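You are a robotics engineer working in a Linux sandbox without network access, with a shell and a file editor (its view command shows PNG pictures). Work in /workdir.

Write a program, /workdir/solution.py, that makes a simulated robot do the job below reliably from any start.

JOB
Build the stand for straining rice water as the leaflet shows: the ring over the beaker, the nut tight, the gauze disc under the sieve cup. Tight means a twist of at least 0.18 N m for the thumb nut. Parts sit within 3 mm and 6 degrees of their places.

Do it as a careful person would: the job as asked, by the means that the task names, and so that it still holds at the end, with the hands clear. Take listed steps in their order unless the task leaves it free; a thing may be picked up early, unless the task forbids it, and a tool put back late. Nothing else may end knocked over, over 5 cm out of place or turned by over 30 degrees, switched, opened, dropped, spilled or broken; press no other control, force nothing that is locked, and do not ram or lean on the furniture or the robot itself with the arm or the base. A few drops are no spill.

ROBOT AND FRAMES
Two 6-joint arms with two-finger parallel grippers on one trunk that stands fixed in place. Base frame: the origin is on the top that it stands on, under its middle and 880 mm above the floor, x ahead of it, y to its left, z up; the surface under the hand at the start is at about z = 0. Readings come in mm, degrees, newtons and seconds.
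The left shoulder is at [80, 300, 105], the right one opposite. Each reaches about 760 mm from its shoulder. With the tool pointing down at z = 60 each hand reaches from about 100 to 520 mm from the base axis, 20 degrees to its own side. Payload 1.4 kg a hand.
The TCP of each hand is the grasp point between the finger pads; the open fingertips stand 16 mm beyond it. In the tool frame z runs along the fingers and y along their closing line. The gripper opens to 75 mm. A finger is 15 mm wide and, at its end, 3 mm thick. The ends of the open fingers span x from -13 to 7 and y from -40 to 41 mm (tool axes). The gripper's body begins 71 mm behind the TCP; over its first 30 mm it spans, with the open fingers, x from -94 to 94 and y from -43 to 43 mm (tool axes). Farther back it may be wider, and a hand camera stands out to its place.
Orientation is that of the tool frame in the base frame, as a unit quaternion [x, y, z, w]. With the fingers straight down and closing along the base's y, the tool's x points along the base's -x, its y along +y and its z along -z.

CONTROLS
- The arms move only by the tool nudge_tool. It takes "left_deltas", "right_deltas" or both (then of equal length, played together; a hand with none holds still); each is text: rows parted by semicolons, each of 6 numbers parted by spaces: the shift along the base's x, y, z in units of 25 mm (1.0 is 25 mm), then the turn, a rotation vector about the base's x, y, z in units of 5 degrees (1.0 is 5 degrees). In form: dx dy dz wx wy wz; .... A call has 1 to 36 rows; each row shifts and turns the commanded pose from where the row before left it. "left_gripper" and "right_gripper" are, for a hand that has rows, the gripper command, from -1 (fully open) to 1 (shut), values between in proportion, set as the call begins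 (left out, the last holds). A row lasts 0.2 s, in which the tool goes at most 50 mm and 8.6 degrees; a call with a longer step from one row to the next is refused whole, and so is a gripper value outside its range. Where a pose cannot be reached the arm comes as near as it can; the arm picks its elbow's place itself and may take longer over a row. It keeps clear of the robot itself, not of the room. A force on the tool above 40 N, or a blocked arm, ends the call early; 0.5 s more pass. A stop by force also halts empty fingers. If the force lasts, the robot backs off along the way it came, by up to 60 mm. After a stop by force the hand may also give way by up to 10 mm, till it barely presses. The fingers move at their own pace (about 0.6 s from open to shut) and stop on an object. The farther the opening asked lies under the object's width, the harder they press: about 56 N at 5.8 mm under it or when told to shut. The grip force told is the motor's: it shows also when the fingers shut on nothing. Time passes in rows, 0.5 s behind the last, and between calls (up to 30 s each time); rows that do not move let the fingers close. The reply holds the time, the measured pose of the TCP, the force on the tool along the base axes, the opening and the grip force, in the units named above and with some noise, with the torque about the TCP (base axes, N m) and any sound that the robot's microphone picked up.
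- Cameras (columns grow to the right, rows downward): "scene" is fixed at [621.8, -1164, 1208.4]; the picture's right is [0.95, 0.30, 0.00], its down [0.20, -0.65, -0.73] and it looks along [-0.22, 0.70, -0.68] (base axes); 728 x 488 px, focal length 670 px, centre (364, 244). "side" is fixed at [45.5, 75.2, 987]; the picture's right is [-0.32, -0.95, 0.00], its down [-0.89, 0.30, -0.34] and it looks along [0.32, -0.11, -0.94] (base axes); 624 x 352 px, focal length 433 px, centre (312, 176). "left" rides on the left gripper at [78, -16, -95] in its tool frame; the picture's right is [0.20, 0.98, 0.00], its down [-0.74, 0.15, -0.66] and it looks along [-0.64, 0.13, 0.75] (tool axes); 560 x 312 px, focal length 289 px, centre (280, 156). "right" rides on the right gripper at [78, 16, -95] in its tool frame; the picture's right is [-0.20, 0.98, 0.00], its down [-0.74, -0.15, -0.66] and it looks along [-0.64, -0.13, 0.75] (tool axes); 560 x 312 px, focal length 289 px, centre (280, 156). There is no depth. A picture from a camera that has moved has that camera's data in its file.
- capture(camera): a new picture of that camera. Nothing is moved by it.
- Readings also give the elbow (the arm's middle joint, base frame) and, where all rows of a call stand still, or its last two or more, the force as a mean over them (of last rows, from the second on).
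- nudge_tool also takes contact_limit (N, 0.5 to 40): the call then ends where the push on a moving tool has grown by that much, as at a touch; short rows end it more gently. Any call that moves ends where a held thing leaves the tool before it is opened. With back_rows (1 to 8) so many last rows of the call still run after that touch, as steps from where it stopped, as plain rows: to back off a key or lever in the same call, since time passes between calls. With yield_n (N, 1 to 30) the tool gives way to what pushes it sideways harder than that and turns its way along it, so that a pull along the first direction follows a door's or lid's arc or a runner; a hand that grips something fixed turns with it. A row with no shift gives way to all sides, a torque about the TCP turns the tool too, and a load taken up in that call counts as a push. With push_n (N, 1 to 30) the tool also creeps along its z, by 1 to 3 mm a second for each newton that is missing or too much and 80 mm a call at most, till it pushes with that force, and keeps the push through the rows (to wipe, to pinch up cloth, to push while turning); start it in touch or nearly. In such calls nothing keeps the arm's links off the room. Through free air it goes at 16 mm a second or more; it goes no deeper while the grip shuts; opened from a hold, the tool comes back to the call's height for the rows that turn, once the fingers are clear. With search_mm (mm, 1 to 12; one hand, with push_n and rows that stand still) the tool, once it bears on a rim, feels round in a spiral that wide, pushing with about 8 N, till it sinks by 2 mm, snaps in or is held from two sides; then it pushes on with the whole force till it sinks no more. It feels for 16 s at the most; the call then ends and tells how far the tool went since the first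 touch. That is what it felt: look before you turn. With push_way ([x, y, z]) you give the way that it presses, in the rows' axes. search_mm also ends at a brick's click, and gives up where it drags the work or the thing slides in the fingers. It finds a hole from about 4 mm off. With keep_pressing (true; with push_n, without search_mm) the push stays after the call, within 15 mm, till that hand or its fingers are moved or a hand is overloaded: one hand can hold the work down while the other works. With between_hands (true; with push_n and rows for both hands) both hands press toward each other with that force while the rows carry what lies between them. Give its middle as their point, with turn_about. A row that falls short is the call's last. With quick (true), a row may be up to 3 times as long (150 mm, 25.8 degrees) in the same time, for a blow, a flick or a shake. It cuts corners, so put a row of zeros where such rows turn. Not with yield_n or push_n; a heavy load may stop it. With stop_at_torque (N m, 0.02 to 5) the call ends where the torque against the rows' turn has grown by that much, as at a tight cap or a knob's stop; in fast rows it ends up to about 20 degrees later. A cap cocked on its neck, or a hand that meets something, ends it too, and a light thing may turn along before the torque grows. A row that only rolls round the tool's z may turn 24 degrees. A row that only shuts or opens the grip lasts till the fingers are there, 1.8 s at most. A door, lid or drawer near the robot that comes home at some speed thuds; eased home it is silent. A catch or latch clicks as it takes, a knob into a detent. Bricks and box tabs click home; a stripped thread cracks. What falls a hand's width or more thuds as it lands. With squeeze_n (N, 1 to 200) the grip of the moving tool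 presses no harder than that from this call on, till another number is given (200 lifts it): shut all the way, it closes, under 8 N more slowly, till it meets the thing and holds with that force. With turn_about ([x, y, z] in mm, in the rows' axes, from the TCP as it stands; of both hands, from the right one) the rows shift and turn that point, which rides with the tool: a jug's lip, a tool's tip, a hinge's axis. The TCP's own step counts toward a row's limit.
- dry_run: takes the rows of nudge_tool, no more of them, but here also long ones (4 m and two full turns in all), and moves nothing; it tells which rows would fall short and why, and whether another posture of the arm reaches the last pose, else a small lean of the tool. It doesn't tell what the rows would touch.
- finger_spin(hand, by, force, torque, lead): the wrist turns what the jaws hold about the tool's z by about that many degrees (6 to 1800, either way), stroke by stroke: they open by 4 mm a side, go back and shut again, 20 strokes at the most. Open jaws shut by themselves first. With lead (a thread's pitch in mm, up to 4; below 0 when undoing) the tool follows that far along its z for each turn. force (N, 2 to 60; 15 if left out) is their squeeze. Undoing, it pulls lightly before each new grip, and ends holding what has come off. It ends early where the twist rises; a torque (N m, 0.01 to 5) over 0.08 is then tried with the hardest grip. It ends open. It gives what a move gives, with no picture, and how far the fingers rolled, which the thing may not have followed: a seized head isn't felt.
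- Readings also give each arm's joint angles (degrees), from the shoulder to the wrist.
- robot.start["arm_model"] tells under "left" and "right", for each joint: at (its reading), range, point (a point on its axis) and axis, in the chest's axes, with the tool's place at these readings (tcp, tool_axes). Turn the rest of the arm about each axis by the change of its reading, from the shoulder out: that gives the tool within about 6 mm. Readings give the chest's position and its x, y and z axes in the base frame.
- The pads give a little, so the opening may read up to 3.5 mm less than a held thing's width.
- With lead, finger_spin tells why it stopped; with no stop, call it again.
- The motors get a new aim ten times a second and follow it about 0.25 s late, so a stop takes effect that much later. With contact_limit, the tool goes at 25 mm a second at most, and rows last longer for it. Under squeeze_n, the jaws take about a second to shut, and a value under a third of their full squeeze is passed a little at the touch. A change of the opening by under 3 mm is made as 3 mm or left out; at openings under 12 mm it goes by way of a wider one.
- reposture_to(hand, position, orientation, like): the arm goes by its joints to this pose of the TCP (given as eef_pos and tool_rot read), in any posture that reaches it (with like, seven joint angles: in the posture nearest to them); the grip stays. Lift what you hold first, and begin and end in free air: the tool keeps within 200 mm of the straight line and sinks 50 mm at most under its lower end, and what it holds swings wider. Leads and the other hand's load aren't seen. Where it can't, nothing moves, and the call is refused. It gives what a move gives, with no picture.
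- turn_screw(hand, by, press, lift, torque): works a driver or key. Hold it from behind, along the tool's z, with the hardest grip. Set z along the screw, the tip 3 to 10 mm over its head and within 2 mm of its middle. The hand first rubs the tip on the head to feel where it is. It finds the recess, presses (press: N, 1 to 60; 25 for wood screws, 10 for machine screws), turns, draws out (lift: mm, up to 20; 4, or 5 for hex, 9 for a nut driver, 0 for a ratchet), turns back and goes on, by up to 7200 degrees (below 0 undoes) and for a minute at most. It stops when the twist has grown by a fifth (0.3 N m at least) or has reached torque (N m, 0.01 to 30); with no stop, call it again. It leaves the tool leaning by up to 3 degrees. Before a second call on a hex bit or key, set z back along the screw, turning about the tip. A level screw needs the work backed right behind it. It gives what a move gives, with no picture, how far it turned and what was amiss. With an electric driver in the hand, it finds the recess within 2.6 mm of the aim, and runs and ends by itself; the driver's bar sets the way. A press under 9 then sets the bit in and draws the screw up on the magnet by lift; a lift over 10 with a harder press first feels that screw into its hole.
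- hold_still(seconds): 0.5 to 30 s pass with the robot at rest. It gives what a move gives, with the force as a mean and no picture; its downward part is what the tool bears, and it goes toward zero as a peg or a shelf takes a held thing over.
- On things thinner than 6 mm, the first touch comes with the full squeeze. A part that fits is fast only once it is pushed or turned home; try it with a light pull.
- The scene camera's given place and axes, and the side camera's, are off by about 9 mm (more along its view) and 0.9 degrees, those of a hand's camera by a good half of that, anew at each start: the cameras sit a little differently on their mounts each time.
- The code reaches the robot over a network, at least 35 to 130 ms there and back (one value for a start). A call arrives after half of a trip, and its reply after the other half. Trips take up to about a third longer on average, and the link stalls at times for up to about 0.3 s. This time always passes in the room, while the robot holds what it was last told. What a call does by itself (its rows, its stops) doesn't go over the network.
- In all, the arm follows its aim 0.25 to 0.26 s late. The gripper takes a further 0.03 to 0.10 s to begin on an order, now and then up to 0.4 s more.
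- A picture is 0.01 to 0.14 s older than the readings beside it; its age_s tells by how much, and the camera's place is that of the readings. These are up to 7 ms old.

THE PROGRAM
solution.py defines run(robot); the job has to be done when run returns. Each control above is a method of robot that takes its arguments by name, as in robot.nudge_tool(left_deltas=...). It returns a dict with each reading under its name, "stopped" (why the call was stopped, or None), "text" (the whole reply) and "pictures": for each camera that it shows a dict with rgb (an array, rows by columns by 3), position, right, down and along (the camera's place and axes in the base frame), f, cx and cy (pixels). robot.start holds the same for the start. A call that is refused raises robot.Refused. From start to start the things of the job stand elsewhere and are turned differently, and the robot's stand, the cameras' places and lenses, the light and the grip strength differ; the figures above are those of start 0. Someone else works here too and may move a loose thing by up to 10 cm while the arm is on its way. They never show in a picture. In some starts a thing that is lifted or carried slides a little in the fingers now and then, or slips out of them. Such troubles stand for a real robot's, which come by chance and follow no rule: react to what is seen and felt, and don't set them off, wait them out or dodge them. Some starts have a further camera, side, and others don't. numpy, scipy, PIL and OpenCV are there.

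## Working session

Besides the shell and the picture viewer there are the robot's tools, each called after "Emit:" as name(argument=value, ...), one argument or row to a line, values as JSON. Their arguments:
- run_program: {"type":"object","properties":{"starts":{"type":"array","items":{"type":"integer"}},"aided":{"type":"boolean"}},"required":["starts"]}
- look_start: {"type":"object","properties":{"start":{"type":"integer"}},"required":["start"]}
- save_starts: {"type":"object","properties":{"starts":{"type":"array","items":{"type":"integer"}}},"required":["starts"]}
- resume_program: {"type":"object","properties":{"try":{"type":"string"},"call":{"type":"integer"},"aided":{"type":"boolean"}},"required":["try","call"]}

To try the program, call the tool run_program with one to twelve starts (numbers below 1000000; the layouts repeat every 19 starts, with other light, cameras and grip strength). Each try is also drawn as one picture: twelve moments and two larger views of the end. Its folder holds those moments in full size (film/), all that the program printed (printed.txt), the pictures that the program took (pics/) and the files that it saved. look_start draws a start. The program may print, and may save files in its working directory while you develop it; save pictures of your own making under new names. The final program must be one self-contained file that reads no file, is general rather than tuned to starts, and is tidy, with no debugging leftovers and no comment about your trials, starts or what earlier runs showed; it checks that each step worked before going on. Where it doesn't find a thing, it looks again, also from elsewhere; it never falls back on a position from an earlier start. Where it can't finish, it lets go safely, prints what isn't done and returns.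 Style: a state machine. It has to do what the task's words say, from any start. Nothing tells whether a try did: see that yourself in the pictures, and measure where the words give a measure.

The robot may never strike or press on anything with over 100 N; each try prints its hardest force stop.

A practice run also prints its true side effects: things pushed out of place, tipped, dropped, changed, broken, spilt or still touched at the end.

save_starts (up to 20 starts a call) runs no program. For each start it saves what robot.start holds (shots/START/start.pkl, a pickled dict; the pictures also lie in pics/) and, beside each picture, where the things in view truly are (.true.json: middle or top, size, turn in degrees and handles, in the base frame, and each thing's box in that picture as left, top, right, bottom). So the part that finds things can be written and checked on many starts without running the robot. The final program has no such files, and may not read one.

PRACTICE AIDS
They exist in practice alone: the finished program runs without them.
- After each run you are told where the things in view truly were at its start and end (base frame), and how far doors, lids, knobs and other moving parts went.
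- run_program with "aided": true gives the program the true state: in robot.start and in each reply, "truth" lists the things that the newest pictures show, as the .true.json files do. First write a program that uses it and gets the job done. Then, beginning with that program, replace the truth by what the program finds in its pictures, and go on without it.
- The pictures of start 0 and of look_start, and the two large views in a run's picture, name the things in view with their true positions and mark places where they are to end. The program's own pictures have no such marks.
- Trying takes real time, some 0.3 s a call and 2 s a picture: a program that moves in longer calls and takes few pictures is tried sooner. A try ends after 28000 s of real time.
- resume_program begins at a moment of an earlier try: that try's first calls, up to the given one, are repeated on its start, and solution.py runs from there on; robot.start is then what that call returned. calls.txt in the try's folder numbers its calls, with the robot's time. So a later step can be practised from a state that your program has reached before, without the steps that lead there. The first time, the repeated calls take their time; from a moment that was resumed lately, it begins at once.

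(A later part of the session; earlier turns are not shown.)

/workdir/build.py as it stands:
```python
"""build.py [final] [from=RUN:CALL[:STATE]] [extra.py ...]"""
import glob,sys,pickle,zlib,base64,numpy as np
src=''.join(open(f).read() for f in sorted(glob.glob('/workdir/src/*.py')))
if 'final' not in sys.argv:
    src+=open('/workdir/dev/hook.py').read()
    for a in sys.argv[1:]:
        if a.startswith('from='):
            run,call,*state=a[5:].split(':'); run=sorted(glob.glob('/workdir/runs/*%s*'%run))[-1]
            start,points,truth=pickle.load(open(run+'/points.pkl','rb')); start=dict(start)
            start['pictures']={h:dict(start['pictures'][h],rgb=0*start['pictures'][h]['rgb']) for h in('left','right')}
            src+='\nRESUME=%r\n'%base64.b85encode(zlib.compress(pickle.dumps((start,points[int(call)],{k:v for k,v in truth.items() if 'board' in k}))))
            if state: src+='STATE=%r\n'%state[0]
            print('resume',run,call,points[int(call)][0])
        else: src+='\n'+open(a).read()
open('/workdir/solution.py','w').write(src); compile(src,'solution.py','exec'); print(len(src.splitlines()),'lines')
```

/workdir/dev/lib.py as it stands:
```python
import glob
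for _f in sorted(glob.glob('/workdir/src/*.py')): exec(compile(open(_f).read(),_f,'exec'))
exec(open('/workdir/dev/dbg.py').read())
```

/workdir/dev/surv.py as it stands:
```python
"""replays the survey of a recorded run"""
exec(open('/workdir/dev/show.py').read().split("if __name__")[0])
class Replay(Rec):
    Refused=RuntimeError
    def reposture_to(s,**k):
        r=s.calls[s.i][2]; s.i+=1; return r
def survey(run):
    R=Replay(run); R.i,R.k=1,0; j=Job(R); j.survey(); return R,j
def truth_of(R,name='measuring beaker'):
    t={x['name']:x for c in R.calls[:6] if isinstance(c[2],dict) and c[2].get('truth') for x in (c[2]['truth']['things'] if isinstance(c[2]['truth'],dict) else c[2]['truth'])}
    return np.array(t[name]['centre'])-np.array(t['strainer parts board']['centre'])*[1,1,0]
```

```bash
cd /workdir; ./L 020_start4 0 80 150 | grep -v "^.. look r\? None" | cut -c1-200 | sed -n '1,12p;38,60p'; echo; ./L 020_start15 0 100 170 | sed -n '1,10p' | grep beak;  ./L 020_start15 55 75 170
```

```text
 0 == survey ['post'] t=0.0
 4 search post True [117.7 39.4 12.1 0 0 0.1] TRUE [118 40 91] t0 y-90.0 err [-0.3 -0.7 0.1] t0 | post=0.17(0.5) post=0.24(0.7) post=0.13(0.4) post=0.
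 4 search beaker False | beak=0.15(0.0) beak=0.11(0.0) beak=0.10(0.0) beak=0.03(0.0)
 4 search ring True [-100.3 49.5 20.1 -0.1 0 0] TRUE [-100 0 30] t0 y-90.0 err [-0.3 0.1 0.3] t0 | ring=0.40(1.3) ring=0.09(0.3) ring=0.09(0.3) ring=0
 4 search nut True [146.4 -99.7 12 0 0 0] TRUE [148 -99 20] t0 y-168.0 err [-1.6 -0.7 0] t0 | nut=0.29(1.0) nut=0.29(1.0) nut=0.38(1.3) nut=0.29(1.0) 
 4 search cone True [104.8 154.8 14 0 0 0] TRUE [105 155 60] t0 y-90.0 err [-0.1 -0.2 0] t0 | cone=0.10(0.3) cone=0.08(0.2) cone=0.00(0.0) cone=0.11(0
 4 search disc True [-3.1 154.5 12.1 0 0 -0.5] TRUE [-3 155 21] t0 y-90.0 err [-0.1 -0.5 0.1] t0 | disc=0.61(2.0) disc=0.13(0.4) disc=0.10(0.3) disc=0
 4 search cup True [8.5 -152.3 12.1 0 0 89.9] TRUE [30 -152 29] t0 y0.0 err [-21.5 21.8 0] t0 | cup=0.53(1.6) cup=0.55(1.7) cup=0.52(1.6) cup=0.58(1.8
 4 search lid True [-116 -146.6 12.3 0 0 0.1] TRUE [-116 -146 28] t0 y-54.0 err [0 -0.6 -0.2] t0 | lid=0.62(1.9) lid=0.10(0.3) lid=0.05(0.1) lid=0.09(
 4 == seek ['post'] t=2.5
 4 route r 2 to [-155 -298 200] [-2 -27 107 81 83 -21]
 5 route l 2 to [-177 228 147] [27 -27 119 75 82 -32]
 37 trim True 4 [0.1 -0.1 1.1 0.3 0 0]
 39 look rl post True misfit [1.4 -0.8 50.1 0.2 -0.2 0] slip [0.1 0 -0.1 0 0.1 0] TRUE [21 44 155] t0 y-90.0 err [0.1 0.9 0.1] t0 | fix=0.61 fix=0.68 
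 39 == insert ['post'] t=69.3
 46 dip/press ((12.118388771010515), 8) [-0.8 1.1 27.7 2.4 2 -0.2]
 47 line l off [0.6 0.7 -3.2 0.4 0 -0.1] F [1.8 -2.1 0] w 21.1
 48 line l off [-0.2 1.4 2.5 -0.1 -0.4 -0.1] F [0.7 -1.5 0.3] w 21.1
 50 dip/press (8,) [-0.9 0.4 -0.2 -0.1 -0.3 -0.2]
 52 look rl post True misfit [0.1 -0.1 0 -0.1 -0.2 0.1] slip [0.3 -0.1 -0.3 -0.1 0.1 -0.3] TRUE [20 46 105] t0 y-90.0 err [-0.1 0.1 0] t0 | fix=0.61 f
 52 == release ['post'] t=83.0
 53 jaws l (56,) 56.2
 54 line l off [-1.4 -1.1 5.7 -0.5 -0.6 0] F [-0.4 1.4 -1.8] w 56.2
 56 jaws l (75,) 75.1
 56 == check ['post'] t=89.0
 58 look rl post True at [19.6 45.9 26 -0.1 0.2 -0.2] TRUE [20 46 105] t0 y-90.0 err [-0.1 0 0] t0 | fix=0.61 fix=0.69 beak=0.29(1.0) nut=0.65(2.2) co
 58 DONE post [0.1 0 0.2 0.2] TRUE [20 46 105] t0 y-90.0 err [-0.1 0 0] t0
 58 == advance ['post'] t=89.0
 58 route l 3 to [-144 299 198] [-2 -27 107 81 83 -21]
 60 route r 2 to [-156 -301 198] [-2 -27 107 81 83 -21]
 62 == choose ['post'] t=102.0
 62 plan left pitch 55 bearing -177 > 0 
 62 == approach ['beaker'] t=102.0
 62 route l 3 to [-263 108 68] [114 -12 141 55 126 -57]
 65 REFUSED reposture_to it found no way there; nothing moved

 4 search beaker False | beak=0.05(0.0) beak=0.03(0.0) beak=0.05(0.0) beak=0.02(0.0)
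 56 search beaker False [-179.1 150.1 25.7 -125.4 0.1 129] TRUE [-221 152 27] t88 y-101.0 err [-0.6 -1.9 0] t88 | beak=0.03(0.0) beak=0.02(0.0) beak=0.03(0.0) beak=0.03(0
 56 look l beaker False at [-179.1 150.1 25.7 -125.4 0.1 129] TRUE [-221 152 27] t88 y-101.0 err [-0.6 -1.9 0] t88 | 
 56 == seek ['beaker'] t=112.8
 56 route l 2 to [-163 259 200] [-2 -27 107 81 83 -21]
 58 route r 2 to [-237 -4 151] [75 14 83 69 87 -12]
 61 search ring False [-100 50.4 20.5 -0.1 0.1 0.1] TRUE [-100 0 30] t0 y-90.0 err [0.1 0.9 0.5] t0 | ring=0.23(0.8) ring=0.23(0.8) ring=0.18(0.6) ring=0.17(0.6) ring=0.1
 61 look r None None | cone=0.37(1.1) disc=0.50(1.7)
 61 search beaker True [-178.4 154.2 25.7 -124.3 2.2 128.2] TRUE [-221 152 27] t88 y-101.0 err [0.2 3.7 0] t88 | beak=0.05(0.0) beak=0.05(0.0) beak=0.35(1.2) beak=0.36(1.
 61 == choose ['beaker'] t=127.7
 61 plan left pitch 45 bearing -2 > -150 
 61 == approach ['beaker'] t=127.7
 61 route r 2 to [-145 -340 200] [-2 -27 107 81 83 -21]
 63 route l 3 to [-246 152 66] [90 -25 143 74 134 84]
 66 search disc False [-10.9 157.4 12.3 0.3 0 1.1] TRUE [-11 157 21] t0 y-123.0 err [0.1 0.4 0.3] t0 | disc=0.28(0.9) disc=0.29(1.0) disc=0.10(0.3) disc=0.11(0.4) disc=0.
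 66 search beaker False [-178.4 154.2 25.7 -124.3 2.2 128.2] TRUE [-221 152 27] t88 y-101.0 err [0.2 3.7 0] t88 | beak=0.03(0.0) beak=0.04(0.0)
 66 look l beaker False at [-178.4 154.2 25.7 -124.3 2.2 128.2] TRUE [-221 152 27] t88 y-101.0 err [0.2 3.7 0] t88 | 
 66 == seek ['beaker'] t=153.7
 66 route l 2 to [-209 104 185] [20 -33 122 83 66 110]
 69 look l None None | fix=0.49 disc=0.61(2.0)
 69 search beaker True [-179.1 151.6 25.7 -125.1 0.1 129.3] TRUE [-221 152 27] t88 y-101.0 err [-0.6 -0.3 0.1] t88 | beak=0.12(0.0) beak=0.08(0.0) beak=0.39(1.4) beak=0.5
 69 == choose ['beaker'] t=161.3
 69 plan left pitch 55 bearing 0 > -150 
 69 == approach ['beaker'] t=161.3
 69 route l 3 to [-243 152 68] [72 -43 146 65 121 67]
 72 == recover ['beaker'] t=179.0
 72 == choose ['beaker'] t=179.0
 72 plan left pitch 55 bearing 0 > -150 
 72 == approach ['beaker'] t=179.0
 72 route l 2 to [-243 152 68] [72 -43 146 65 121 67]
 74 == recover ['beaker'] t=193.3
 74 == choose ['beaker'] t=193.3
 74 plan left pitch 55 bearing 0 > -150 
 74 == approach ['beaker'] t=193.3
 74 route l 2 to [-243 152 68] [72 -43 146 65 121 67]
```

```bash
cd /workdir && ./L 020_start18 9 160 175
```

```text
 10 look r post True at [117.5 45.3 14.5 0.3 -0.3 -5.3] TRUE [118 40 91] t0 y-90.0 err [-1 5 2.4] t0 | fix=0.86 nut=0.46(1.5) post=0.56(1.7)
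 10 == grasp ['post'] t=31.8
 12 jaws r (56,) 55.9
 13 line r off [2.3 -1.3 -0.5 0.2 0.2 0.1] F [3.2 2.8 2.2] w 55.9
 13 trim True 0 [2.3 -1.2 -0.5 0.2 0.2 0.1]
 14 look r post True at [117.7 43.8 14.6 0.3 -0.4 -7] TRUE [118 40 91] t0 y-90.0 err [-1 3.5 2.6] t1 | fix=0.50 nut=0.41(1.4) post=0.58(1.8)
 16 line r off [-0.6 1.4 -0.1 0.1 0.1 0.3] F [3.7 1.9 2.3] w 55.9
 17 trim True 1 [0.2 0.8 -0.2 0 0 0.1]
 18 jaws r (0, 45) 21.3
 18 == lift ['post'] t=41.3
 19 line r off [0 -0.5 -4.5 -0.3 0.4 -0.1] F [-2.2 -2 -1] w 21.3
 20 look r post True misfit [97 -2.1 24.9 0.6 -0.1 -9] slip [0 -0.1 -1 0.8 0 2] TRUE [118 38 126] t1 y-97.0 err [-1.2 5.1 3.9] t1 | fix=0.85 post=0.50(1.5)
 20 == carry ['post'] t=43.7
 20 plan right pitch 35 bearing -7 > 2 
 20 route r 3 to [20 47 191] [45 27 58 68 114 38]
 22 route l 3 to [10 176 144] [19 17 82 69 57 -68]
 23 == align ['post'] t=56.9
 25 look lr post True misfit [-1.7 -2.5 58.5 -0.6 1.6 0.5] slip [1.3 0.3 -1 -0.4 0.6 -0.5] TRUE [20 45 163] t2 y-87.0 err [0.5 -0.7 0.4] t2 | fix=0.50 fix=0.65 ring=0.51(1.7) 
 27 line r off [-1.5 0.9 -3.9 -0.2 0.6 0.2] F [3 3.1 1.2] w 21.3
 29 trim True 2 [-0.2 -0.6 -1.7 -0.8 0.1 0.9]
 31 look lr post True misfit [0.1 -0.3 46.5 -0.9 0.2 1.3] slip [1.8 0.5 -1.2 -0.6 0.6 -0.9] TRUE [20 47 151] t1 y-87.0 err [0.4 -0.1 0.5] t1 | fix=0.50 fix=0.63 ring=0.52(1.7)
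 31 == insert ['post'] t=62.5
 33 dip/press ((8.46756251035525), 8) [-0.3 -0.2 38.8 -1.6 0.9 1.4]
 34 line r off [-0.8 -1.1 12.5 0.5 -1 0.1] F [-0.2 2.4 6.6] w 21.3
 36 dip/press (8,) [0.9 -0.4 37.6 0.8 -1.1 -0.1]
 38 look lr post True misfit [0.8 -0.2 37.6 0.6 -1.3 0.7] slip [2 0.6 -1.5 -1 0.4 -1.5] TRUE [19 45 142] t1 y-89.0 err [0.1 -0.1 0.6] t1 | fix=0.48 fix=0.62 ring=0.50(1.7) nut
 40 dip/press (12.0, 2.4) [1 0 37.4 0.8 -1.5 0.7]
 42 look lr post True misfit [0.8 0 37.6 0.8 -1.4 1] slip [2.1 0.7 -1.7 -1.2 0.5 -1.8] TRUE [19 45 142] t1 y-89.0 err [-0.1 -0.1 0.5] t2 | fix=0.49 fix=0.63 ring=0.52(1.7) nut
 44 dip/press (12.0, 4.0) [-2.1 0.1 21.4 0.5 -0.2 0.6]
 46 look lr post True misfit [-1.5 0.2 21 0.5 -0.2 -0.3] slip [2 0.8 -1.4 -0.7 0.5 -1.2] TRUE [18 45 126] t1 y-90.0 err [0.2 0.5 0] t1 | fix=0.48 fix=0.59 ring=0.52(1.7) nut=0
 48 dip/press (12.0, 4.0) [-2 -0.4 3.3 -0.1 0.8 -0.4]
 50 look lr post True misfit [-1.7 0.1 3.2 -0.1 0.6 -0.7] slip [1.8 0.8 -1.2 -0.6 0.2 -0.9] TRUE [19 46 108] t1 y-90.0 err [0.1 0.2 0.2] t1 | fix=0.48 fix=0.59 ring=0.51(1.7) 
 52 == recover ['post'] t=93.5
 53 look r post True misfit [-0.9 0.5 0.1 -0.2 -0.1 -1] slip [1.7 0.7 -1.3 -0.3 -0.3 -0.8] TRUE [20 46 105] t0 y-90.0 err [-1 0.8 0.1] t0 | fix=0.58 nut=0.34(1.1) cone=0.62(1.
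 53 == lift ['post'] t=93.5
 54 line r off [0.2 -1.5 -2.6 -0.4 0.3 0] F [-2.7 -3.9 -3.6] w 21.3
 55 look r post True misfit [-1.8 -0.6 63.3 -0.5 0.1 -1.3] slip [1.8 0.6 -1.5 0 -0.5 -0.6] TRUE [19 46 168] t1 y-90.0 err [-0.7 0.2 0.3] t1 | fix=0.57 nut=0.39(1.3) post=0.46(
 55 == carry ['post'] t=96.9
 55 plan right pitch 35 bearing 0 > 2 
 55 route l 3 to [-163 353 199] [-2 -27 107 81 83 -21]
 57 route r 2 to [23 46 191] [45 27 58 69 113 38]
 59 route l 3 to [10 176 145] [19 16 83 68 57 -68]
 61 == align ['post'] t=113.1
 63 look lr post True misfit [1.9 -3.6 67.5 -0.2 -0.3 -0.3] slip [-0.5 -0.1 0.3 0.1 -0.1 0] TRUE [22 42 172] t0 y-89.0 err [-0.5 0.7 0.5] t0 | fix=0.50 fix=0.58 ring=0.51(1.7)
 64 line r off [-1.2 0.5 4.9 0.4 -0.2 0.1] F [2 1.6 1.9] w 21.3
 72 trim True 8 [-0.1 -0.3 -0.4 -0.5 0.1 -0.3]
 74 look lr post True misfit [1.1 -0.9 48.1 -0.5 0 -0.5] slip [-0.6 -0.1 0.3 0.1 -0.1 0.1] TRUE [21 46 153] t0 y-89.0 err [0.1 -0.2 0.1] t0 | fix=0.50 fix=0.62 ring=0.50(1.7) 
 77 trim True 3 [0.3 -0.3 -0.2 -0.2 0.2 -0.7]
 79 look lr post True misfit [-0.1 1 47.6 -0.1 0.2 -0.5] slip [-0.5 -0.1 0.3 0 -0.1 0] TRUE [20 47 152] t0 y-89.0 err [0.2 0 0.6] t0 | fix=0.50 fix=0.60 ring=0.50(1.7) nut=0.3
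 79 == insert ['post'] t=128.3
 81 dip/press ((9.637951730572368), 8) [-1.1 0.9 38.1 -1 1.1 -0.4]
 82 line r off [-1.2 0 8.1 0.5 -0.5 -0.3] F [-0.3 3.2 4.6] w 21.3
 83 line r off [-1 0.3 8.5 0.4 -0.5 -0.2] F [-2.7 0.7 6.3] w 21.3
 84 line r off [-0.6 0.5 7.7 0.4 -0.4 -0.1] F [-1.1 1.2 5.9] w 21.3
 85 line r off [-0.3 0.5 9.4 0.4 -0.4 0] F [-2.1 0.9 10.9] w 21.3
 86 line r off [-0.4 0.7 9.4 0.3 -0.4 0] F [-2.9 -0.2 10.7] w 21.3
 87 line r off [-0.2 0.5 8.8 0.3 -0.4 -0.2] F [-3.7 1 7.6] w 21.3
 88 line r off [-0.4 0.7 8.1 0.3 -0.4 -0.1] F [-2.8 2.1 7.9] w 21.3
 90 dip/press (8,) [-0.7 1.8 0 0.3 0 -0.2]
 92 look lr post True misfit [0 0.1 0.4 0.1 0.1 -0.4] slip [-0.6 -0.2 0.3 0.1 0.1 0] TRUE [20 46 105] t0 y-89.0 err [0 0 0.4] t0 | fix=0.50 fix=0.60 ring=0.51(1.7) nut=0.37(1.
 92 == release ['post'] t=146.3
 93 jaws r (56,) 56.2
 94 line r off [0.2 -0.1 -1.8 -0.4 -0.1 -0.1] F [0 0 -2.9] w 56.2
 96 jaws r (75,) 74.9
 96 == check ['post'] t=152.1
 98 look lr post True at [20.1 45.7 26.3 -0.1 -0.2 -0.9] TRUE [20 46 105] t0 y-90.0 err [-0.1 -0.2 0.3] t0 | fix=0.50 fix=0.63 ring=0.50(1.7) nut=0.46(1.5) cone=0.59(1.8) cup=
 98 DONE post [0.2 0.3 0.2 0.9] TRUE [20 46 105] t0 y-90.0 err [-0.1 -0.2 0.3] t0
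 98 == advance ['post'] t=152.1
 98 == recover ['post'] t=152.1
 98 == choose ['post'] t=152.1
 98 plan right pitch 25 bearing 0 > 0 STOP [-60 -90 12 0 0 0]
 98 == approach ['nut'] t=152.1
 98 route l 3 to [-163 353 200] [-2 -27 107 81 83 -21]
100 route r 4 to [154 -11 60] [27 53 43 62 102 25]
103 look r nut True at [167 -10.8 2.3 -1 -3 1] TRUE [161 -11 14] t90 y106.0 err [5.6 0.4 -3.7] t3 | fix=0.56 nut=0.30(1.0) nut=0.37(1.2)
103 == grasp ['nut'] t=175.3
105 jaws r (48,) 47.9
107 line r off [-1.3 -0.2 -2.7 0.1 0.5 0.2] F [3.6 2.1 0.8] w 47.9
107 trim True 0 [-1.4 -0.2 -2.8 0.1 0.5 0.2]
108 look r nut True at [166 -10.8 4.3 -0.9 -4.8 2] TRUE [161 -11 14] t90 y106.0 err [4.3 0.3 -1.7] t5 | fix=0.49 nut=0.30(1.0) nut=0.34(1.1)
109 line r off [0.2 -0.8 -0.6 -0.4 0 -0.1] F [4.6 3 1.3] w 47.9
109 trim True 0 [0.2 -0.9 -0.6 -0.4 0 -0.1]
111 jaws r (0, 30) 26.6
111 == lift ['nut'] t=184.2
112 STOPPED stopped in row 7 (right hand): the held thing left the tool; the commanded pose is now the measured one
113 == recover ['nut'] t=187.7
114 jaws r (48,) 47.9
115 line r off [0.7 0.2 0 0.1 0.1 0] F [-0.1 -0.3 -1] w 47.9
117 jaws r (75,) 74.9
117 == choose ['nut'] t=192.9
117 plan right pitch 25 bearing 60 > 60 
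117 == approach ['beaker'] t=192.9
117 route r 4 to [-139 159 116] [65 26 75 54 92 5]
120 look r beaker True at [-134.5 168.9 12.7 0.1 -0.2 -0.7] TRUE [-133 169 55] t0 y-30.0 err [-1.6 -0.2 0.2] t0 | fix=0.56 cone=0.62(1.9) disc=0.58(1.9) beak=0.50(1.8)
120 == grasp ['beaker'] t=201.8
122 jaws r (75,) 74.9
124 line r off [1.2 1.5 1.2 0.2 -0.2 0] F [0.8 -0.2 1.2] w 74.9
124 trim True 0 [1.2 1.5 1.2 0.2 -0.2 0]
125 look r beaker True at [-134.6 169 12.9 0.2 -0.2 -1.4] TRUE [-133 169 55] t0 y-30.0 err [-1.7 -0.1 0.4] t0 | fix=0.55 cone=0.63(1.9) disc=0.57(1.9) beak=0.58(2.1)
126 line r off [-0.5 0.6 -1.7 -0.1 0 -0.1] F [-0.1 0.4 1.1] w 74.9
126 trim True 0 [-0.5 0.5 -1.7 -0.1 0 -0.1]
128 jaws r (0, 15) 54.7
128 == lift ['beaker'] t=211.1
129 line r off [-1.4 -1.3 -2.9 -0.3 0.2 0.1] F [0.2 -1.2 -2.3] w 54.7
130 look r beaker True misfit [-156.2 194.7 14.1 -0.2 -0.1 -1.4] slip [0.1 0.1 -2.1 -0.1 0 -0.1] TRUE [-134 167 81] t0 y-30.0 err [-2.3 -0.2 1.6] t0 | fix=0.56 cone=0.62(1.9) 
130 == carry ['beaker'] t=213.2
130 plan right pitch 25 bearing 58 > 60 
130 route r 4 to [20 -29 121] [30 19 84 55 78 -27]
132 route l 2 to [-109 78 165] [52 5 92 59 93 6]
134 == align ['beaker'] t=228.9
136 look lr beaker True misfit [2.8 -1.5 33.1 -0.1 -0.5 -0.4] slip [0 -0.1 0.1 0.1 0 0] TRUE [23 -30 101] t0 y-29.0 err [-0.6 0.6 0.6] t0 | fix=0.44 fix=0.33 ring=0.52(1.7) co
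138 line r off [-0.2 0.4 -2.9 -0.2 0.6 0.1] F [-0.4 -0.1 0.4] w 54.7
142 trim True 4 [0 0 0 -0.2 0.3 -0.3]
144 look lr beaker True misfit [0.9 0.2 13.8 -0.3 0.2 -0.3] slip [-0.1 -0.1 0.2 0.1 0.1 0] TRUE [21 -28 82] t0 y-29.0 err [0.1 0.4 0.3] t0 | fix=0.42 fix=0.34 ring=0.48(1.6) c
144 == insert ['beaker'] t=236.6
150 dip/press ((9.79582338537211), 3) [1.2 3 9.8 0 0.7 -0.1]
152 dip/press (3, 2) [1.6 4.9 9.5 0.9 0.8 0]
154 dip/press (3,) [1.7 5.3 9.4 1 0.8 0]
156 look lr beaker True misfit [1.8 5.1 9.3 0.9 0.7 0.1] slip [-0.1 -0.2 0.3 0.1 0.1 0] TRUE [23 -23 77] t1 y-29.0 err [-0.7 -0.6 0.8] t1 | fix=0.43 fix=0.34 cone=0.53(1.6) di
158 dip/press (4.5, 0.8999999999999999) [1.8 6.6 8.5 1.4 0.9 0.1]
160 look lr beaker True misfit [1.6 6.7 8.6 1.6 0.8 0.1] slip [-0.2 -0.2 0.3 0.1 -0.1 0] TRUE [22 -22 77] t2 y-28.0 err [0.2 -0.5 0.1] t2 | fix=0.43 fix=0.35 cone=0.55(1.7) di
```

```bash
cd /workdir && ./L 020_start1 205 290 165 | grep -v "route\|jaws"; python3 - <<'EOF'
import pickle
c,_=pickle.load(open('/workdir/runs/020_start18/calls.pkl','rb'))
print(c[51][2]['text'][:500])
c,_=pickle.load(open('/workdir/runs/020_start15/calls.pkl','rb'))
print([x[2]['text'][:300] for x in c[70:73] if isinstance(x[2],dict) and 'out of' in x[2]['text']])
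EOF
python3 dev/show.py 020_start18 plain 156l 156r 103r 108r
```

```text
207 look r nut True at [142.5 -122.2 12.1 -0.1 -0.4 -1.3] TRUE [142 -122 20] t0 y135.0 err [0.4 -0.2 0.1] t0 | fix=0.72 nut=0.57(1.9)
207 == grasp ['nut'] t=319.6
211 line r off [-3 -0.8 -3 -0.2 0.9 0.1] F [0.1 0 0.8] w 48.0
212 trim True 1 [-0.6 -0.1 -1.4 0.1 0.3 0]
213 look r nut True at [142 -122.2 12.3 0 -0.4 -1.1] TRUE [142 -122 20] t0 y135.0 err [0 -0.2 0.3] t0 | fix=0.65 nut=0.52(1.7)
214 line r off [-2.3 -0.2 -2.1 -0.3 0.6 0.1] F [-0.9 -0.8 0.1] w 48.0
216 trim True 2 [0.1 0.2 -0.5 -0.1 -0.1 -0.1]
217 == lift ['nut'] t=331.4
218 line r off [-1.7 -1.1 -4.3 -0.2 0.5 0.1] F [-0.2 0.1 -2.3] w 27.3
219 look r nut True misfit [118.3 -170.1 -140.7 -0.4 0.1 -16.2] slip [0.2 -0.1 -1.3 0 0 -0.1] TRUE [140 -123 39] t1 y135.0 err [-1.1 -0.4 1.2] t1 | fix=0.68 nut=0.53
219 == carry ['nut'] t=333.5
219 plan right pitch 35 bearing 14 > 30 
223 == align ['nut'] t=347.7
225 look lr nut True misfit [-2.2 2 27.9 -0.7 0.6 0.2] slip [-0.1 0.1 0 0.2 0.2 -0.1] TRUE [18 49 209] t1 y151.0 err [0.5 -0.2 -0.2] t1 | fix=0.43 fix=0.47 cone=0.55
227 line r off [1.2 -3.4 -5 -0.7 0.9 -0.2] F [3.7 4.4 2.4] w 27.3
237 trim False 10 [0.1 -0.1 -2.2 1.7 1.6 -2.2]
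239 look lr nut True misfit [-1.9 0.6 13.6 1.8 1.4 -2.1] slip [-0.1 0.1 0 0.1 0 0.1] TRUE [18 47 195] t2 y149.0 err [0.9 0 -0.5] t2 | fix=0.39 fix=0.47 cone=0.56(1.7
249 trim False 10 [0.6 0.3 1.1 1.8 0.5 -1.3]
251 look lr nut True misfit [0.1 -0.4 16.7 1.8 0.5 -1.4] slip [-0.1 0.1 0 0.1 -0.1 0.1] TRUE [20 46 198] t2 y150.0 err [0.6 -0.1 -0.3] t2 | fix=0.42 fix=0.48 nut=0.5
252 trim True 1 [0 0.2 -0.4 0.9 0.3 1.3]
254 look lr nut True misfit [-0.6 -0.5 16 1 0.3 1.2] slip [-0.1 0.1 -0.1 0.1 -0.1 0.2] TRUE [20 46 197] t1 y153.0 err [-0.1 -0.1 0] t1 | fix=0.41 fix=0.44 nut=0.54(1
254 == insert ['nut'] t=377.4
262 dip/press ((9.0087501902359), 3) [1.7 2.1 9.1 0.6 0.6 1.2]
264 look lr nut True misfit [1.4 1.5 9.6 0.7 0.5 1.2] slip [-0.1 0.1 -0.2 0 -0.1 0.2] TRUE [22 49 192] t1 y153.0 err [0.2 -0.9 -1.4] t1 | fix=0.31 fix=0.43 nut=0.53(
264 == screw ['nut'] t=386.2
267 swing -27 to 6.0 tcp [0.08 0.31 10.38] F [-3.1 -3.3 -0.6] T [0.05 -0.01 0.01] lag [0.33 1.87 -0.14 1.63 0.74 1.98] w 27.3
267 == stroke ['nut'] t=393.2
271 swing 95 to 99.9 tcp [1.78 0.01 13.08] F [-4.2 -1.6 -2.2] T [0.02 -0.03 0] lag [-0.38 1.93 -2.06 2.05 -1.13 -1.09] w 48.2
272 search nut False [20.7 46.7 182.7 -0.2 0 0.3] TRUE [27 52 186] t46 y127.0 err [-6.3 -5.3 4.7] t0 | fix=0.40 nut=0.21(0.7) nut=0.24(0.8)
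272 look r nut False at [20.7 46.7 182.7 -0.2 0 0.3] TRUE [27 52 186] t46 y127.0 err [-6.3 -5.3 4.7] t0 | 
272 == recover ['nut'] t=400.4
274 == recover ['nut'] t=402.6
275 == recover ['nut'] t=403.5
276 == recover ['nut'] t=404.3
277 == recover ['nut'] t=405.1
278 == recover ['nut'] t=406.0
279 == recover ['nut'] t=406.8
280 == recover ['nut'] t=407.7
281 == recover ['nut'] t=408.5
282 == abandon ['nut'] t=409.4
286 == report ['nut'] t=413.1
t: 92.7
left_eef_pos: [403.6, 121.3, 147.3]
left_tool_rot: [0.682, 0.662, -0.222, 0.216]
left_force: [-2.8, -0.1, 0.1]
left_wrist_torque: [-0.03, 0.05, -0.03]
left_gripper_width: 74.9
left_grip_force: 0.0
left_joint angles: [18.6, 17.1, 0.0, 81.6, 69.3, 55.7, -69.3]
left_elbow: [152.2, 268.9, 357.2]
right_eef_pos: [407.8, -8.5, 123.2]
right_tool_rot: [-0.017, 0.956, -0.01, 0.292]
right_force: [3.0, -1.1, 13.5]
right_wrist_torque: [-0.13, -0.04, 0.0]
right_gripper_width: 21.3
right_grip_force: 41
['t: 178.2\nleft_eef_pos: [150.3, 193.3, 78.7]\nleft_tool_rot: [-0.082, 0.966, -0.025, 0.245]\nleft_force: [0.7, 0.0, 1.1]\nleft_wrist_torque: [-0.08, 0.04, 0.04]\nleft_gripper_width: 74.9\nleft_grip_force: 0.0\nleft_joint angles: [63.5, -42.9, 0.0, 142.4, 66.5, 115.1, 70.1]\nleft_elbow: [-10.8, 443.1, 298.1]']
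```

View /workdir/v/a.png

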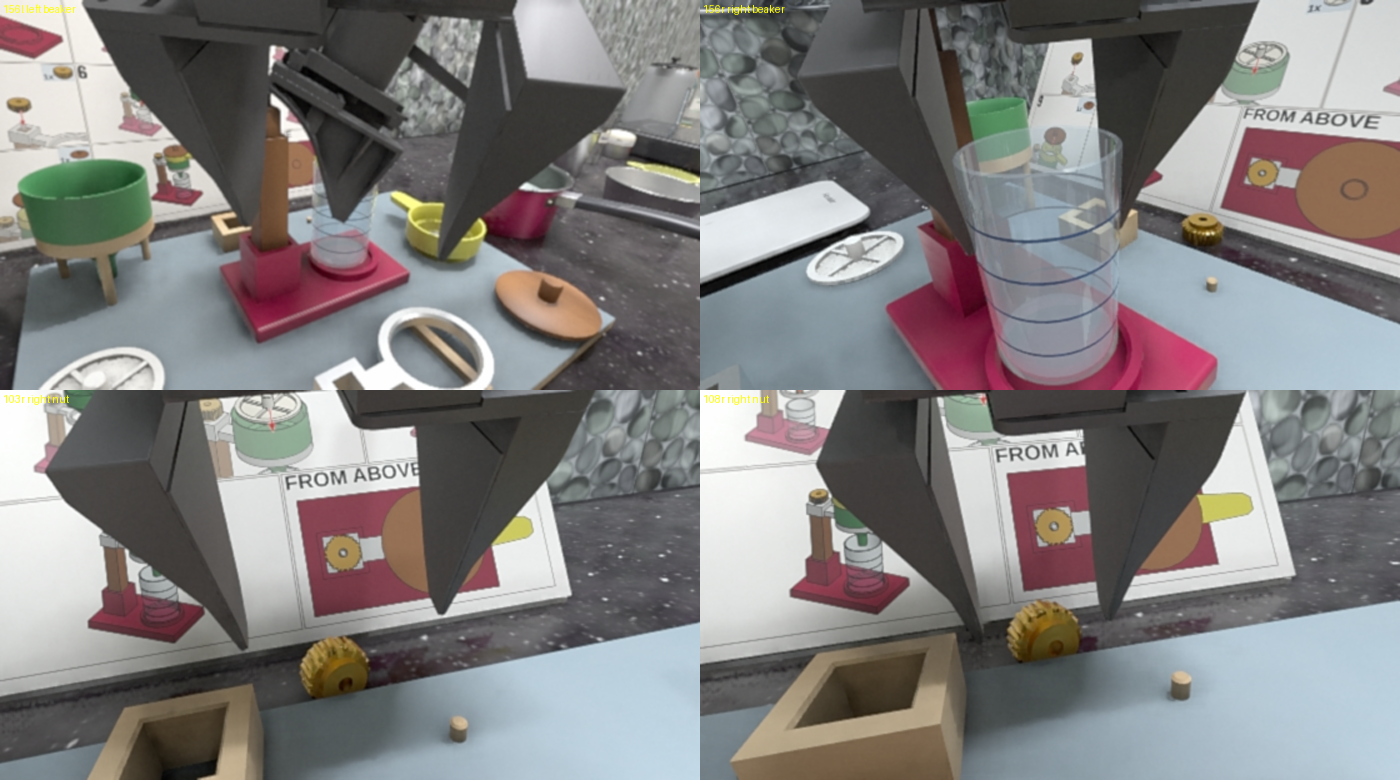

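```bash
cd /workdir && for r in 019_start0 019_start2 016 017; do echo $r; d=$(ls -d runs/*$r* | tail -1); n=$(grep -m1 "== insert \['nut" $d/log.txt | awk '{print $1}'); [ -n "$n" ] && ./L $(basename $d) $n $((n+32)) 150 | grep -v "route\|jaws\|==\|trim" | head -8; done; python3 dev/joints.py 020_start1 226-262 | cut -c1-170; python3 - <<'EOF'
import pickle
c,_=pickle.load(open('/workdir/runs/020_start18/calls.pkl','rb'))
print(c[51][2]['text'][500:])
c,_=pickle.load(open('/workdir/runs/020_start15/calls.pkl','rb'))
print([x[2]['text'][600:] for x in c[70:73] if isinstance(x[2],dict) and 'out of' in x[2]['text']])
EOF
```

```text
019_start0
294 dip/press ((2.837420626092211), 3) [1.4 0.9 5.7 -4.9 -8.8 0.5]
296 look rl nut True misfit [0.1 0.8 5.3 -0.8 -0.1 0.5] slip [0.6 -0.1 0.3 0.7 9.3 -0.3] TRUE [20 47 187] t1 y76.0 err [0.3 -0.7 -0.5] t1 | fix=0.31 f
298 swing -66 to -94.2 tcp [0.32 -0.46 9.43] F [-3.5 0.6 -0.1] T [0.03 -0.02 0.07] lag [-0.53 2.38 -1.5 2.46 -0.62 -1.88] w 26.5
301 swing 120 to 24.0 tcp [1.16 -4.26 10.64] F [-2.2 3.6 -3.1] T [-0.06 0 -0.03] lag [0.43 1.87 -2.36 2.93 1.74 1.92] w 47.6
302 look l nut True at [20 45.2 178.5 0.1 0.1 -0.1] TRUE [20 45 187] t0 y11.0 err [0 0.2 -0.5] t0 | fix=0.48 nut=0.43(1.4)
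311 swing -123 to -99.6 tcp [0.95 1.28 0.82] F [-4 0.3 -0.2] T [0.06 -0.06 0.11] lag [-0.32 1.91 -1.75 1.89 -0.68 -1.28] w 26.5
314 swing 125 to 24.0 tcp [0.35 -3.04 10.19] F [-1.8 3.8 -3.1] T [-0.05 0 -0.04] lag [0.4 2.17 -3.03 3.18 1.63 2.07] w 47.6
315 look l nut True at [20.2 45.4 178.3 0.4 0.1 0] TRUE [20 45 186] t1 y-112.0 err [0.2 0.3 0.3] t0 | fix=0.49 nut=0.44(1.5)
019_start2
191 look lr nut True misfit [-0.6 -0.8 16.7 -0.2 -0.7 -0.1] slip [-0.6 -0.2 0.7 0.3 -0.1 0.5] TRUE [19 44 198] t0 y80.0 err [0.8 0.2 -0.2] t1 | fix=0.
194 dip/press ((9.745162468801965), 3) [0 1.3 5.8 -1.2 0.6 0]
196 look lr nut True misfit [0.2 0.7 5.8 -0.5 0.1 -0.1] slip [-0.5 -0.2 0.7 0.1 -0.9 0.7] TRUE [21 46 187] t0 y80.0 err [-0.2 -0.1 -0.2] t0 | fix=0.48
198 swing -41 to 5.9 tcp [-1.13 -1.05 11.33] F [-1.8 -3.3 0.2] T [0 -0.03 0.06] lag [0.44 2.7 -2.08 2.53 0.93 1.8] w 27.0
201 swing 105 to 109.1 tcp [4.05 0.72 11.81] F [-4.3 -0.5 -3.1] T [-0.04 -0.05 -0.03] lag [-0.48 1.11 -0.89 2.1 -1.72 -2.09] w 48.0
202 look r nut True at [20.6 45.1 178.9 0.3 0 0.2] TRUE [20 45 187] t0 y40.0 err [0.6 0.1 -0.1] t0 | fix=0.34 nut=0.50(1.7)
205 swing -130 to -19.3 tcp [-2.33 1.35 11.15] F [-1 -3.6 0] T [0.02 0.08 0.06] lag [0.18 1.85 -1.04 1.68 0.58 1.48] w 27.0
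208 swing 129 to 109.5 tcp [2.86 1.08 11.6] F [-3.6 -0.7 -2.3] T [-0.07 -0.06 -0.06] lag [-0.46 1.29 -1.39 2.46 -1.38 -1.78] w 48.0
016
017
228 r 17 peak [-0.50  1.76  2.39 -2.72  2.18 -0.67] moved [-0.12 -0.00  0.19 -0.29 -0.16 -0.06] lag [ 0.03  1.68  1.85  0.16  0.63 -0.01]
229 r 2 peak [ 0.16  0.34  0.29 -0.44  0.28  0.29] moved [ 0.00  0.03 -0.13  0.04 -0.11  0.02] lag [ 0.16  0.31  0.42 -0.49  0.39  0.27]
233 r 6 peak [ 0.23 -1.82 -6.48  6.43  0.61  0.49] moved [ 0.02 -0.21 -5.16  5.54 -0.00  0.07] lag [ 0.20 -1.61 -1.32  0.89  0.61  0.42]
236 l 20 peak [-54.26 -32.58  16.34  24.40 -10.91 -27.44] moved [-53.65 -31.81  15.32  23.18  -9.89 -26.64] lag [-0.61 -0.77  1.02  1.22 -1.02 -0.79]
238 r 3 peak [ 0.86 -3.47  2.22  0.37  3.15 -1.55] moved [ 0.44 -1.54  1.42 -0.04  1.94 -0.71] lag [ 0.38 -0.93  0.80  0.41  1.21 -0.83]
240 l 19 peak [ 54.13  32.69 -15.99 -24.27  10.90  27.24] moved [ 53.60  31.70 -14.72 -22.79   9.81  26.52] lag [ 0.53  0.99 -1.27 -1.48  1.10  0.72]
243 r 7 peak [ 0.18  2.26  4.16 -5.19  0.65  1.27] moved [ 0.03  1.25  3.35 -4.09 -0.04  0.57] lag [ 0.15  1.00  0.80 -1.10  0.68  0.71]
244 r 3 peak [ 0.23  0.08  0.03 -0.42  2.55  0.45] moved [ 0.02 -0.03 -0.03 -0.07  0.61 -0.08] lag [ 0.21  0.10  0.06 -0.34  0.46  0.53]
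246 r 4 peak [ 0.21  0.12  0.05 -0.42  0.60  1.80] moved [-0.01 -0.05  0.06 -0.03 -0.05  0.81] lag [ 0.23  0.17 -0.01 -0.39  0.64  0.40]
249 r 2 peak [ 0.20  1.76  0.05 -0.42  0.59  0.48] moved [ 0.00  0.20 -0.07  0.03 -0.03 -0.01] lag [ 0.20  1.56  0.12 -0.45  0.63  0.48]
250 r 2 peak [ 0.20  2.26  0.12 -0.45  0.63  0.48] moved [ 0.01  0.12  0.01 -0.59  0.01  0.04] lag [ 0.19  2.14  0.11  0.14  0.62  0.44]
251 r 2 peak [ 0.19  2.39  0.11  0.14  0.62  0.44] moved [-0.02  0.03 -0.02 -0.02 -0.01 -0.01] lag [ 0.21  2.36  0.12  0.16  0.63  0.45]
252 r 2 peak [ 0.21  2.61  0.12  0.16  0.63  0.45] moved [ 0.03  0.06  0.02 -0.07 -0.10  0.03] lag [ 0.18  2.55  0.10  0.23  0.73  0.42]
253 r 2 peak [ 0.18  2.80  0.10  0.23  0.73  0.42] moved [ 0.03  0.01  0.01 -0.01  0.00  0.02] lag [ 0.15  2.79  0.10  0.24  0.73  0.40]
254 r 17 peak [-0.62  1.25  2.13 -3.97  2.42 -0.83] moved [-0.21 -0.06  0.26 -0.33 -0.77 -0.11] lag [ 0.12  1.21  1.41 -0.19  0.92  0.07]
255 r 2 peak [ 0.10  0.34  0.28 -0.42  0.27  0.28] moved [-0.06 -0.04 -0.01 -0.04 -0.16  0.06] lag [ 0.15  0.38  0.29 -0.38  0.42  0.22]
256 r 4 peak [-0.09  1.21  1.67 -1.09  0.23 -0.04] moved [-0.09  0.05  0.11 -0.10 -0.24 -0.03] lag [ 0.00  1.17  1.56 -0.39  0.47 -0.00]
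257 r 2 peak [ 0.17  0.34  0.28 -0.42  0.30  0.29] moved [ 0.01 -0.05 -0.00 -0.04 -0.08  0.01] lag [ 0.16  0.39  0.28 -0.38  0.38  0.28]
260 r 17 peak [-0.33  1.70  2.20 -1.59  1.44 -0.41] moved [-0.17  0.08  0.31 -0.35 -0.64 -0.07] lag [ 0.07  1.57  1.69  0.31  1.05  0.01]
261 r 2 peak [ 0.12  0.34  0.28 -0.43  0.26  0.28] moved [-0.01 -0.07 -0.05 -0.05 -0.22  0.11] lag [ 0.13  0.40  0.33 -0.38  0.48  0.17]
.8
right_joint angles: [45.3, 24.8, 0.0, 77.1, 53.0, 113.8, 37.9]
right_elbow: [152.1, -206.9, 345.0]
right hand out of reach, approached as far as the arm can: row 9 (row 9: the arm would meet the other arm; short by 12.0 mm and 3.0 degrees)
right joints allow a turn about the tool's z of: [80.0, 0.0]
chest position: [-0.0, 0.0, 105.0]
chest axes: [[1.0, 0.0, 0.0002], [0.0, 1.0, 0.0], [-0.0002, 0.0, 1.0]]
["\nright_gripper_width: 74.9\nright_grip_force: 0.1\nright_joint angles: [-1.1, -27.7, 0.0, 106.4, 79.3, 81.5, -20.1]\nright_elbow: [-43.1, -298.0, 338.8]\nleft joints allow a turn about the tool's z of: [40.0, 0.0]\nchest position: [-0.0, -0.1, 105.2]\nchest axes: [[1.0, 0.0, 0.0], [0.0, 1.0, 0.0], [0.0, 0.0, 1.0]]"]
```

```bash
cd /workdir && grep -n "glob" dev/show.py dev/joints.py dev/lags2.py dev/beak.py | cut -c1-200; sed -i "s#glob.glob('/workdir/runs/\*%s\*'%\([a-z_.\[0-9]*\]\?\))#(glob.glob('/workdir/runs/%s'%\1) or glob.glob('/workdir/runs/*%s*'%\1))#" dev/show.py dev/joints.py dev/lags2.py build.py; grep -n "glob" dev/show.py dev/joints.py build.py | cut -c1-200; python3 dev/joints.py 020_start1 227-262 | cut -c1-170
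```

```text
dev/show.py:6:    return run if os.path.isdir(run) else sorted(glob.glob('/workdir/runs/*%s*'%run))[-1]
dev/show.py:10:        s.pics=sorted([f for f in glob.glob(s.run+'/pics/*.png') if '/000_' not in f],key=lambda f:int(os.path.basename(f).split('_')[0]))
dev/show.py:6:    return run if os.path.isdir(run) else sorted((glob.glob('/workdir/runs/%s'%run) or glob.glob('/workdir/runs/*%s*'%run)))[-1]
dev/show.py:10:        s.pics=sorted([f for f in glob.glob(s.run+'/pics/*.png') if '/000_' not in f],key=lambda f:int(os.path.basename(f).split('_')[0]))
build.py:2:import glob,sys,pickle,zlib,base64,numpy as np
build.py:3:src=''.join(open(f).read() for f in sorted(glob.glob('/workdir/src/*.py')))
build.py:8:            run,call,*state=a[5:].split(':'); run=sorted((glob.glob('/workdir/runs/%s'%run) or glob.glob('/workdir/runs/*%s*'%run)))[-1]
227 r 5 peak [-1.28 -5.90 10.39 -8.03 -1.20 -1.38] moved [-0.87 -3.27  8.98 -5.62 -0.44 -0.47] lag [-0.01 -2.63  1.41 -2.41 -0.76 -0.91]
228 r 4 peak [-0.26 -3.07  0.06 -2.67 -0.53  4.81] moved [-0.09 -0.08  0.40 -0.35  0.06  3.51] lag [-0.17 -0.42 -0.35 -0.54 -0.59  0.78]
229 r 3 peak [-0.24 -3.67  0.08 -2.59 -1.90  0.52] moved [-0.01 -0.09  0.10 -0.09 -0.39 -0.02] lag [-0.22 -0.55 -0.03 -0.77 -0.49  0.54]
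231 r 3 peak [-0.23 -3.98  0.08 -2.96 -0.54 -1.92] moved [ 0.01 -0.85  0.43 -0.45  0.11 -0.34] lag [-0.24  0.23 -0.36 -0.42 -0.66 -0.59]
232 r 3 peak [-0.23  2.55  0.08 -2.60 -1.40 -0.56] moved [-0.07  0.04  0.45 -0.24 -0.17 -0.08] lag [-0.16  0.31 -0.38 -0.52 -0.48 -0.49]
233 r 3 peak [-0.24  0.13  0.07 -2.81 -1.45 -0.57] moved [-0.01  0.02  0.05 -0.23 -0.23  0.03] lag [-0.23  0.11  0.03 -0.66 -0.48 -0.60]
234 r 3 peak [-0.23  0.14  0.06 -2.58 -0.55 -2.02] moved [ 0.03  0.00  0.02 -0.04  0.01 -0.48] lag [-0.26  0.13  0.05 -0.67 -0.56 -0.43]
236 r 3 peak [-0.23  0.14  0.07 -2.80 -0.55 -0.56] moved [-0.02  0.05  0.02 -0.19  0.02 -0.03] lag [-0.21  0.09  0.05 -0.51 -0.57 -0.54]
237 r 3 peak [-0.23 -3.46  0.08 -0.56 -0.54  1.79] moved [-0.06 -0.02 -0.02  0.02 -0.16  0.27] lag [-0.17 -0.55  0.08 -0.57 -0.38  0.69]
240 r 4 peak [-0.21 -3.58  0.07 -2.85 -0.55 -3.48] moved [-0.06  0.00  0.00 -0.06  0.09 -2.52] lag [-0.15 -0.43  0.06 -0.70 -0.64 -0.33]
241 r 4 peak [-0.21 -3.93  0.07 -2.91 -0.52  2.61] moved [-0.02 -0.25  0.07 -0.03 -0.08  1.37] lag [-0.19 -0.19 -0.01 -0.62 -0.44  0.55]
243 r 3 peak [-0.20 -0.21  0.07 -3.04 -0.52 -1.74] moved [ 0.01  0.03 -0.03 -0.10  0.01 -0.17] lag [-0.21 -0.24  0.10 -0.59 -0.53 -0.73]
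244 r 3 peak [-0.20 -0.21  0.06 -3.16 -0.53 -1.87] moved [-0.01  0.03 -0.04 -0.01  0.03 -0.34] lag [-0.20 -0.24  0.10 -0.70 -0.56 -0.40]
245 r 3 peak [-0.21 -0.21  0.06 -3.33 -0.53  2.10] moved [-0.03 -0.03  0.06 -0.14 -0.03  0.55] lag [-0.18 -0.18  0.00 -0.52 -0.50  0.47]
246 r 3 peak [-0.21 -0.21  0.06 -0.55 -0.53  1.42] moved [ 0.03 -0.03  0.25  0.01  0.05  0.29] lag [-0.24 -0.19 -0.19 -0.55 -0.59  0.38]
248 r 3 peak [-0.21 -3.82  0.07 -3.54 -0.53 -2.02] moved [-0.01 -0.06  0.05 -0.08 -0.02 -0.64] lag [-0.19 -0.34  0.01 -0.69 -0.51 -0.33]
249 r 3 peak [-0.21 -4.15  0.07 -3.80 -0.53  1.98] moved [-0.02 -0.32  0.01 -0.39 -0.06  0.32] lag [-0.18 -0.08  0.05 -0.34 -0.47  0.75]
252 r 4 peak [-0.21 -0.22  0.06 -0.55 -1.85 -3.98] moved [-0.02  0.06  0.06 -0.02 -0.89 -2.82] lag [-0.18 -0.28  0.00 -0.53 -0.46 -0.66]
255 r 2 peak [-0.21  1.81  0.07 -0.55 -0.54 -0.56] moved [ 0.06  0.53 -0.12  0.09  0.05  0.03] lag [-0.27  1.28  0.19 -0.64 -0.58 -0.59]
256 r 2 peak [-0.27  1.96  0.19 -0.64 -0.58 -0.59] moved [-0.01  0.38 -0.01 -0.14  0.03  0.00] lag [-0.26  1.58  0.21 -0.50 -0.62 -0.59]
257 r 2 peak [-0.26  1.83  0.21 -0.50 -0.62 -0.59] moved [-0.00  0.01  0.03 -0.05 -0.00 -0.00] lag [-0.26  1.82  0.18 -0.45 -0.62 -0.59]
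258 r 2 peak [-0.26  2.07  0.18 -0.45 -0.62 -0.59] moved [-0.03  0.04 -0.02 -0.01 -0.04 -0.02] lag [-0.23  2.03  0.21 -0.44 -0.58 -0.57]
259 r 2 peak [-0.23  2.28  0.21 -0.45 -0.58 -0.57] moved [-0.00  0.02 -0.02 -0.01 -0.00 -0.00] lag [-0.23  2.26  0.23 -0.43 -0.58 -0.57]
260 r 2 peak [-0.23  2.51  0.23 -0.43 -0.58 -0.57] moved [ 0.02  0.05 -0.08 -0.01  0.00  0.01] lag [-0.25  2.46  0.31 -0.43 -0.58 -0.58]
261 r 2 peak [-0.25  2.71  0.31 -0.43 -0.58 -0.58] moved [ 0.01 -0.01  0.07 -0.15  0.04 -0.01] lag [-0.26  2.71  0.25 -0.28 -0.62 -0.57]
262 r 2 peak [-0.26  2.96  0.25 -0.28 -0.62 -0.57] moved [-0.01  0.10 -0.07 -0.03 -0.00 -0.01] lag [-0.25  2.86  0.32 -0.25 -0.61 -0.57]
```

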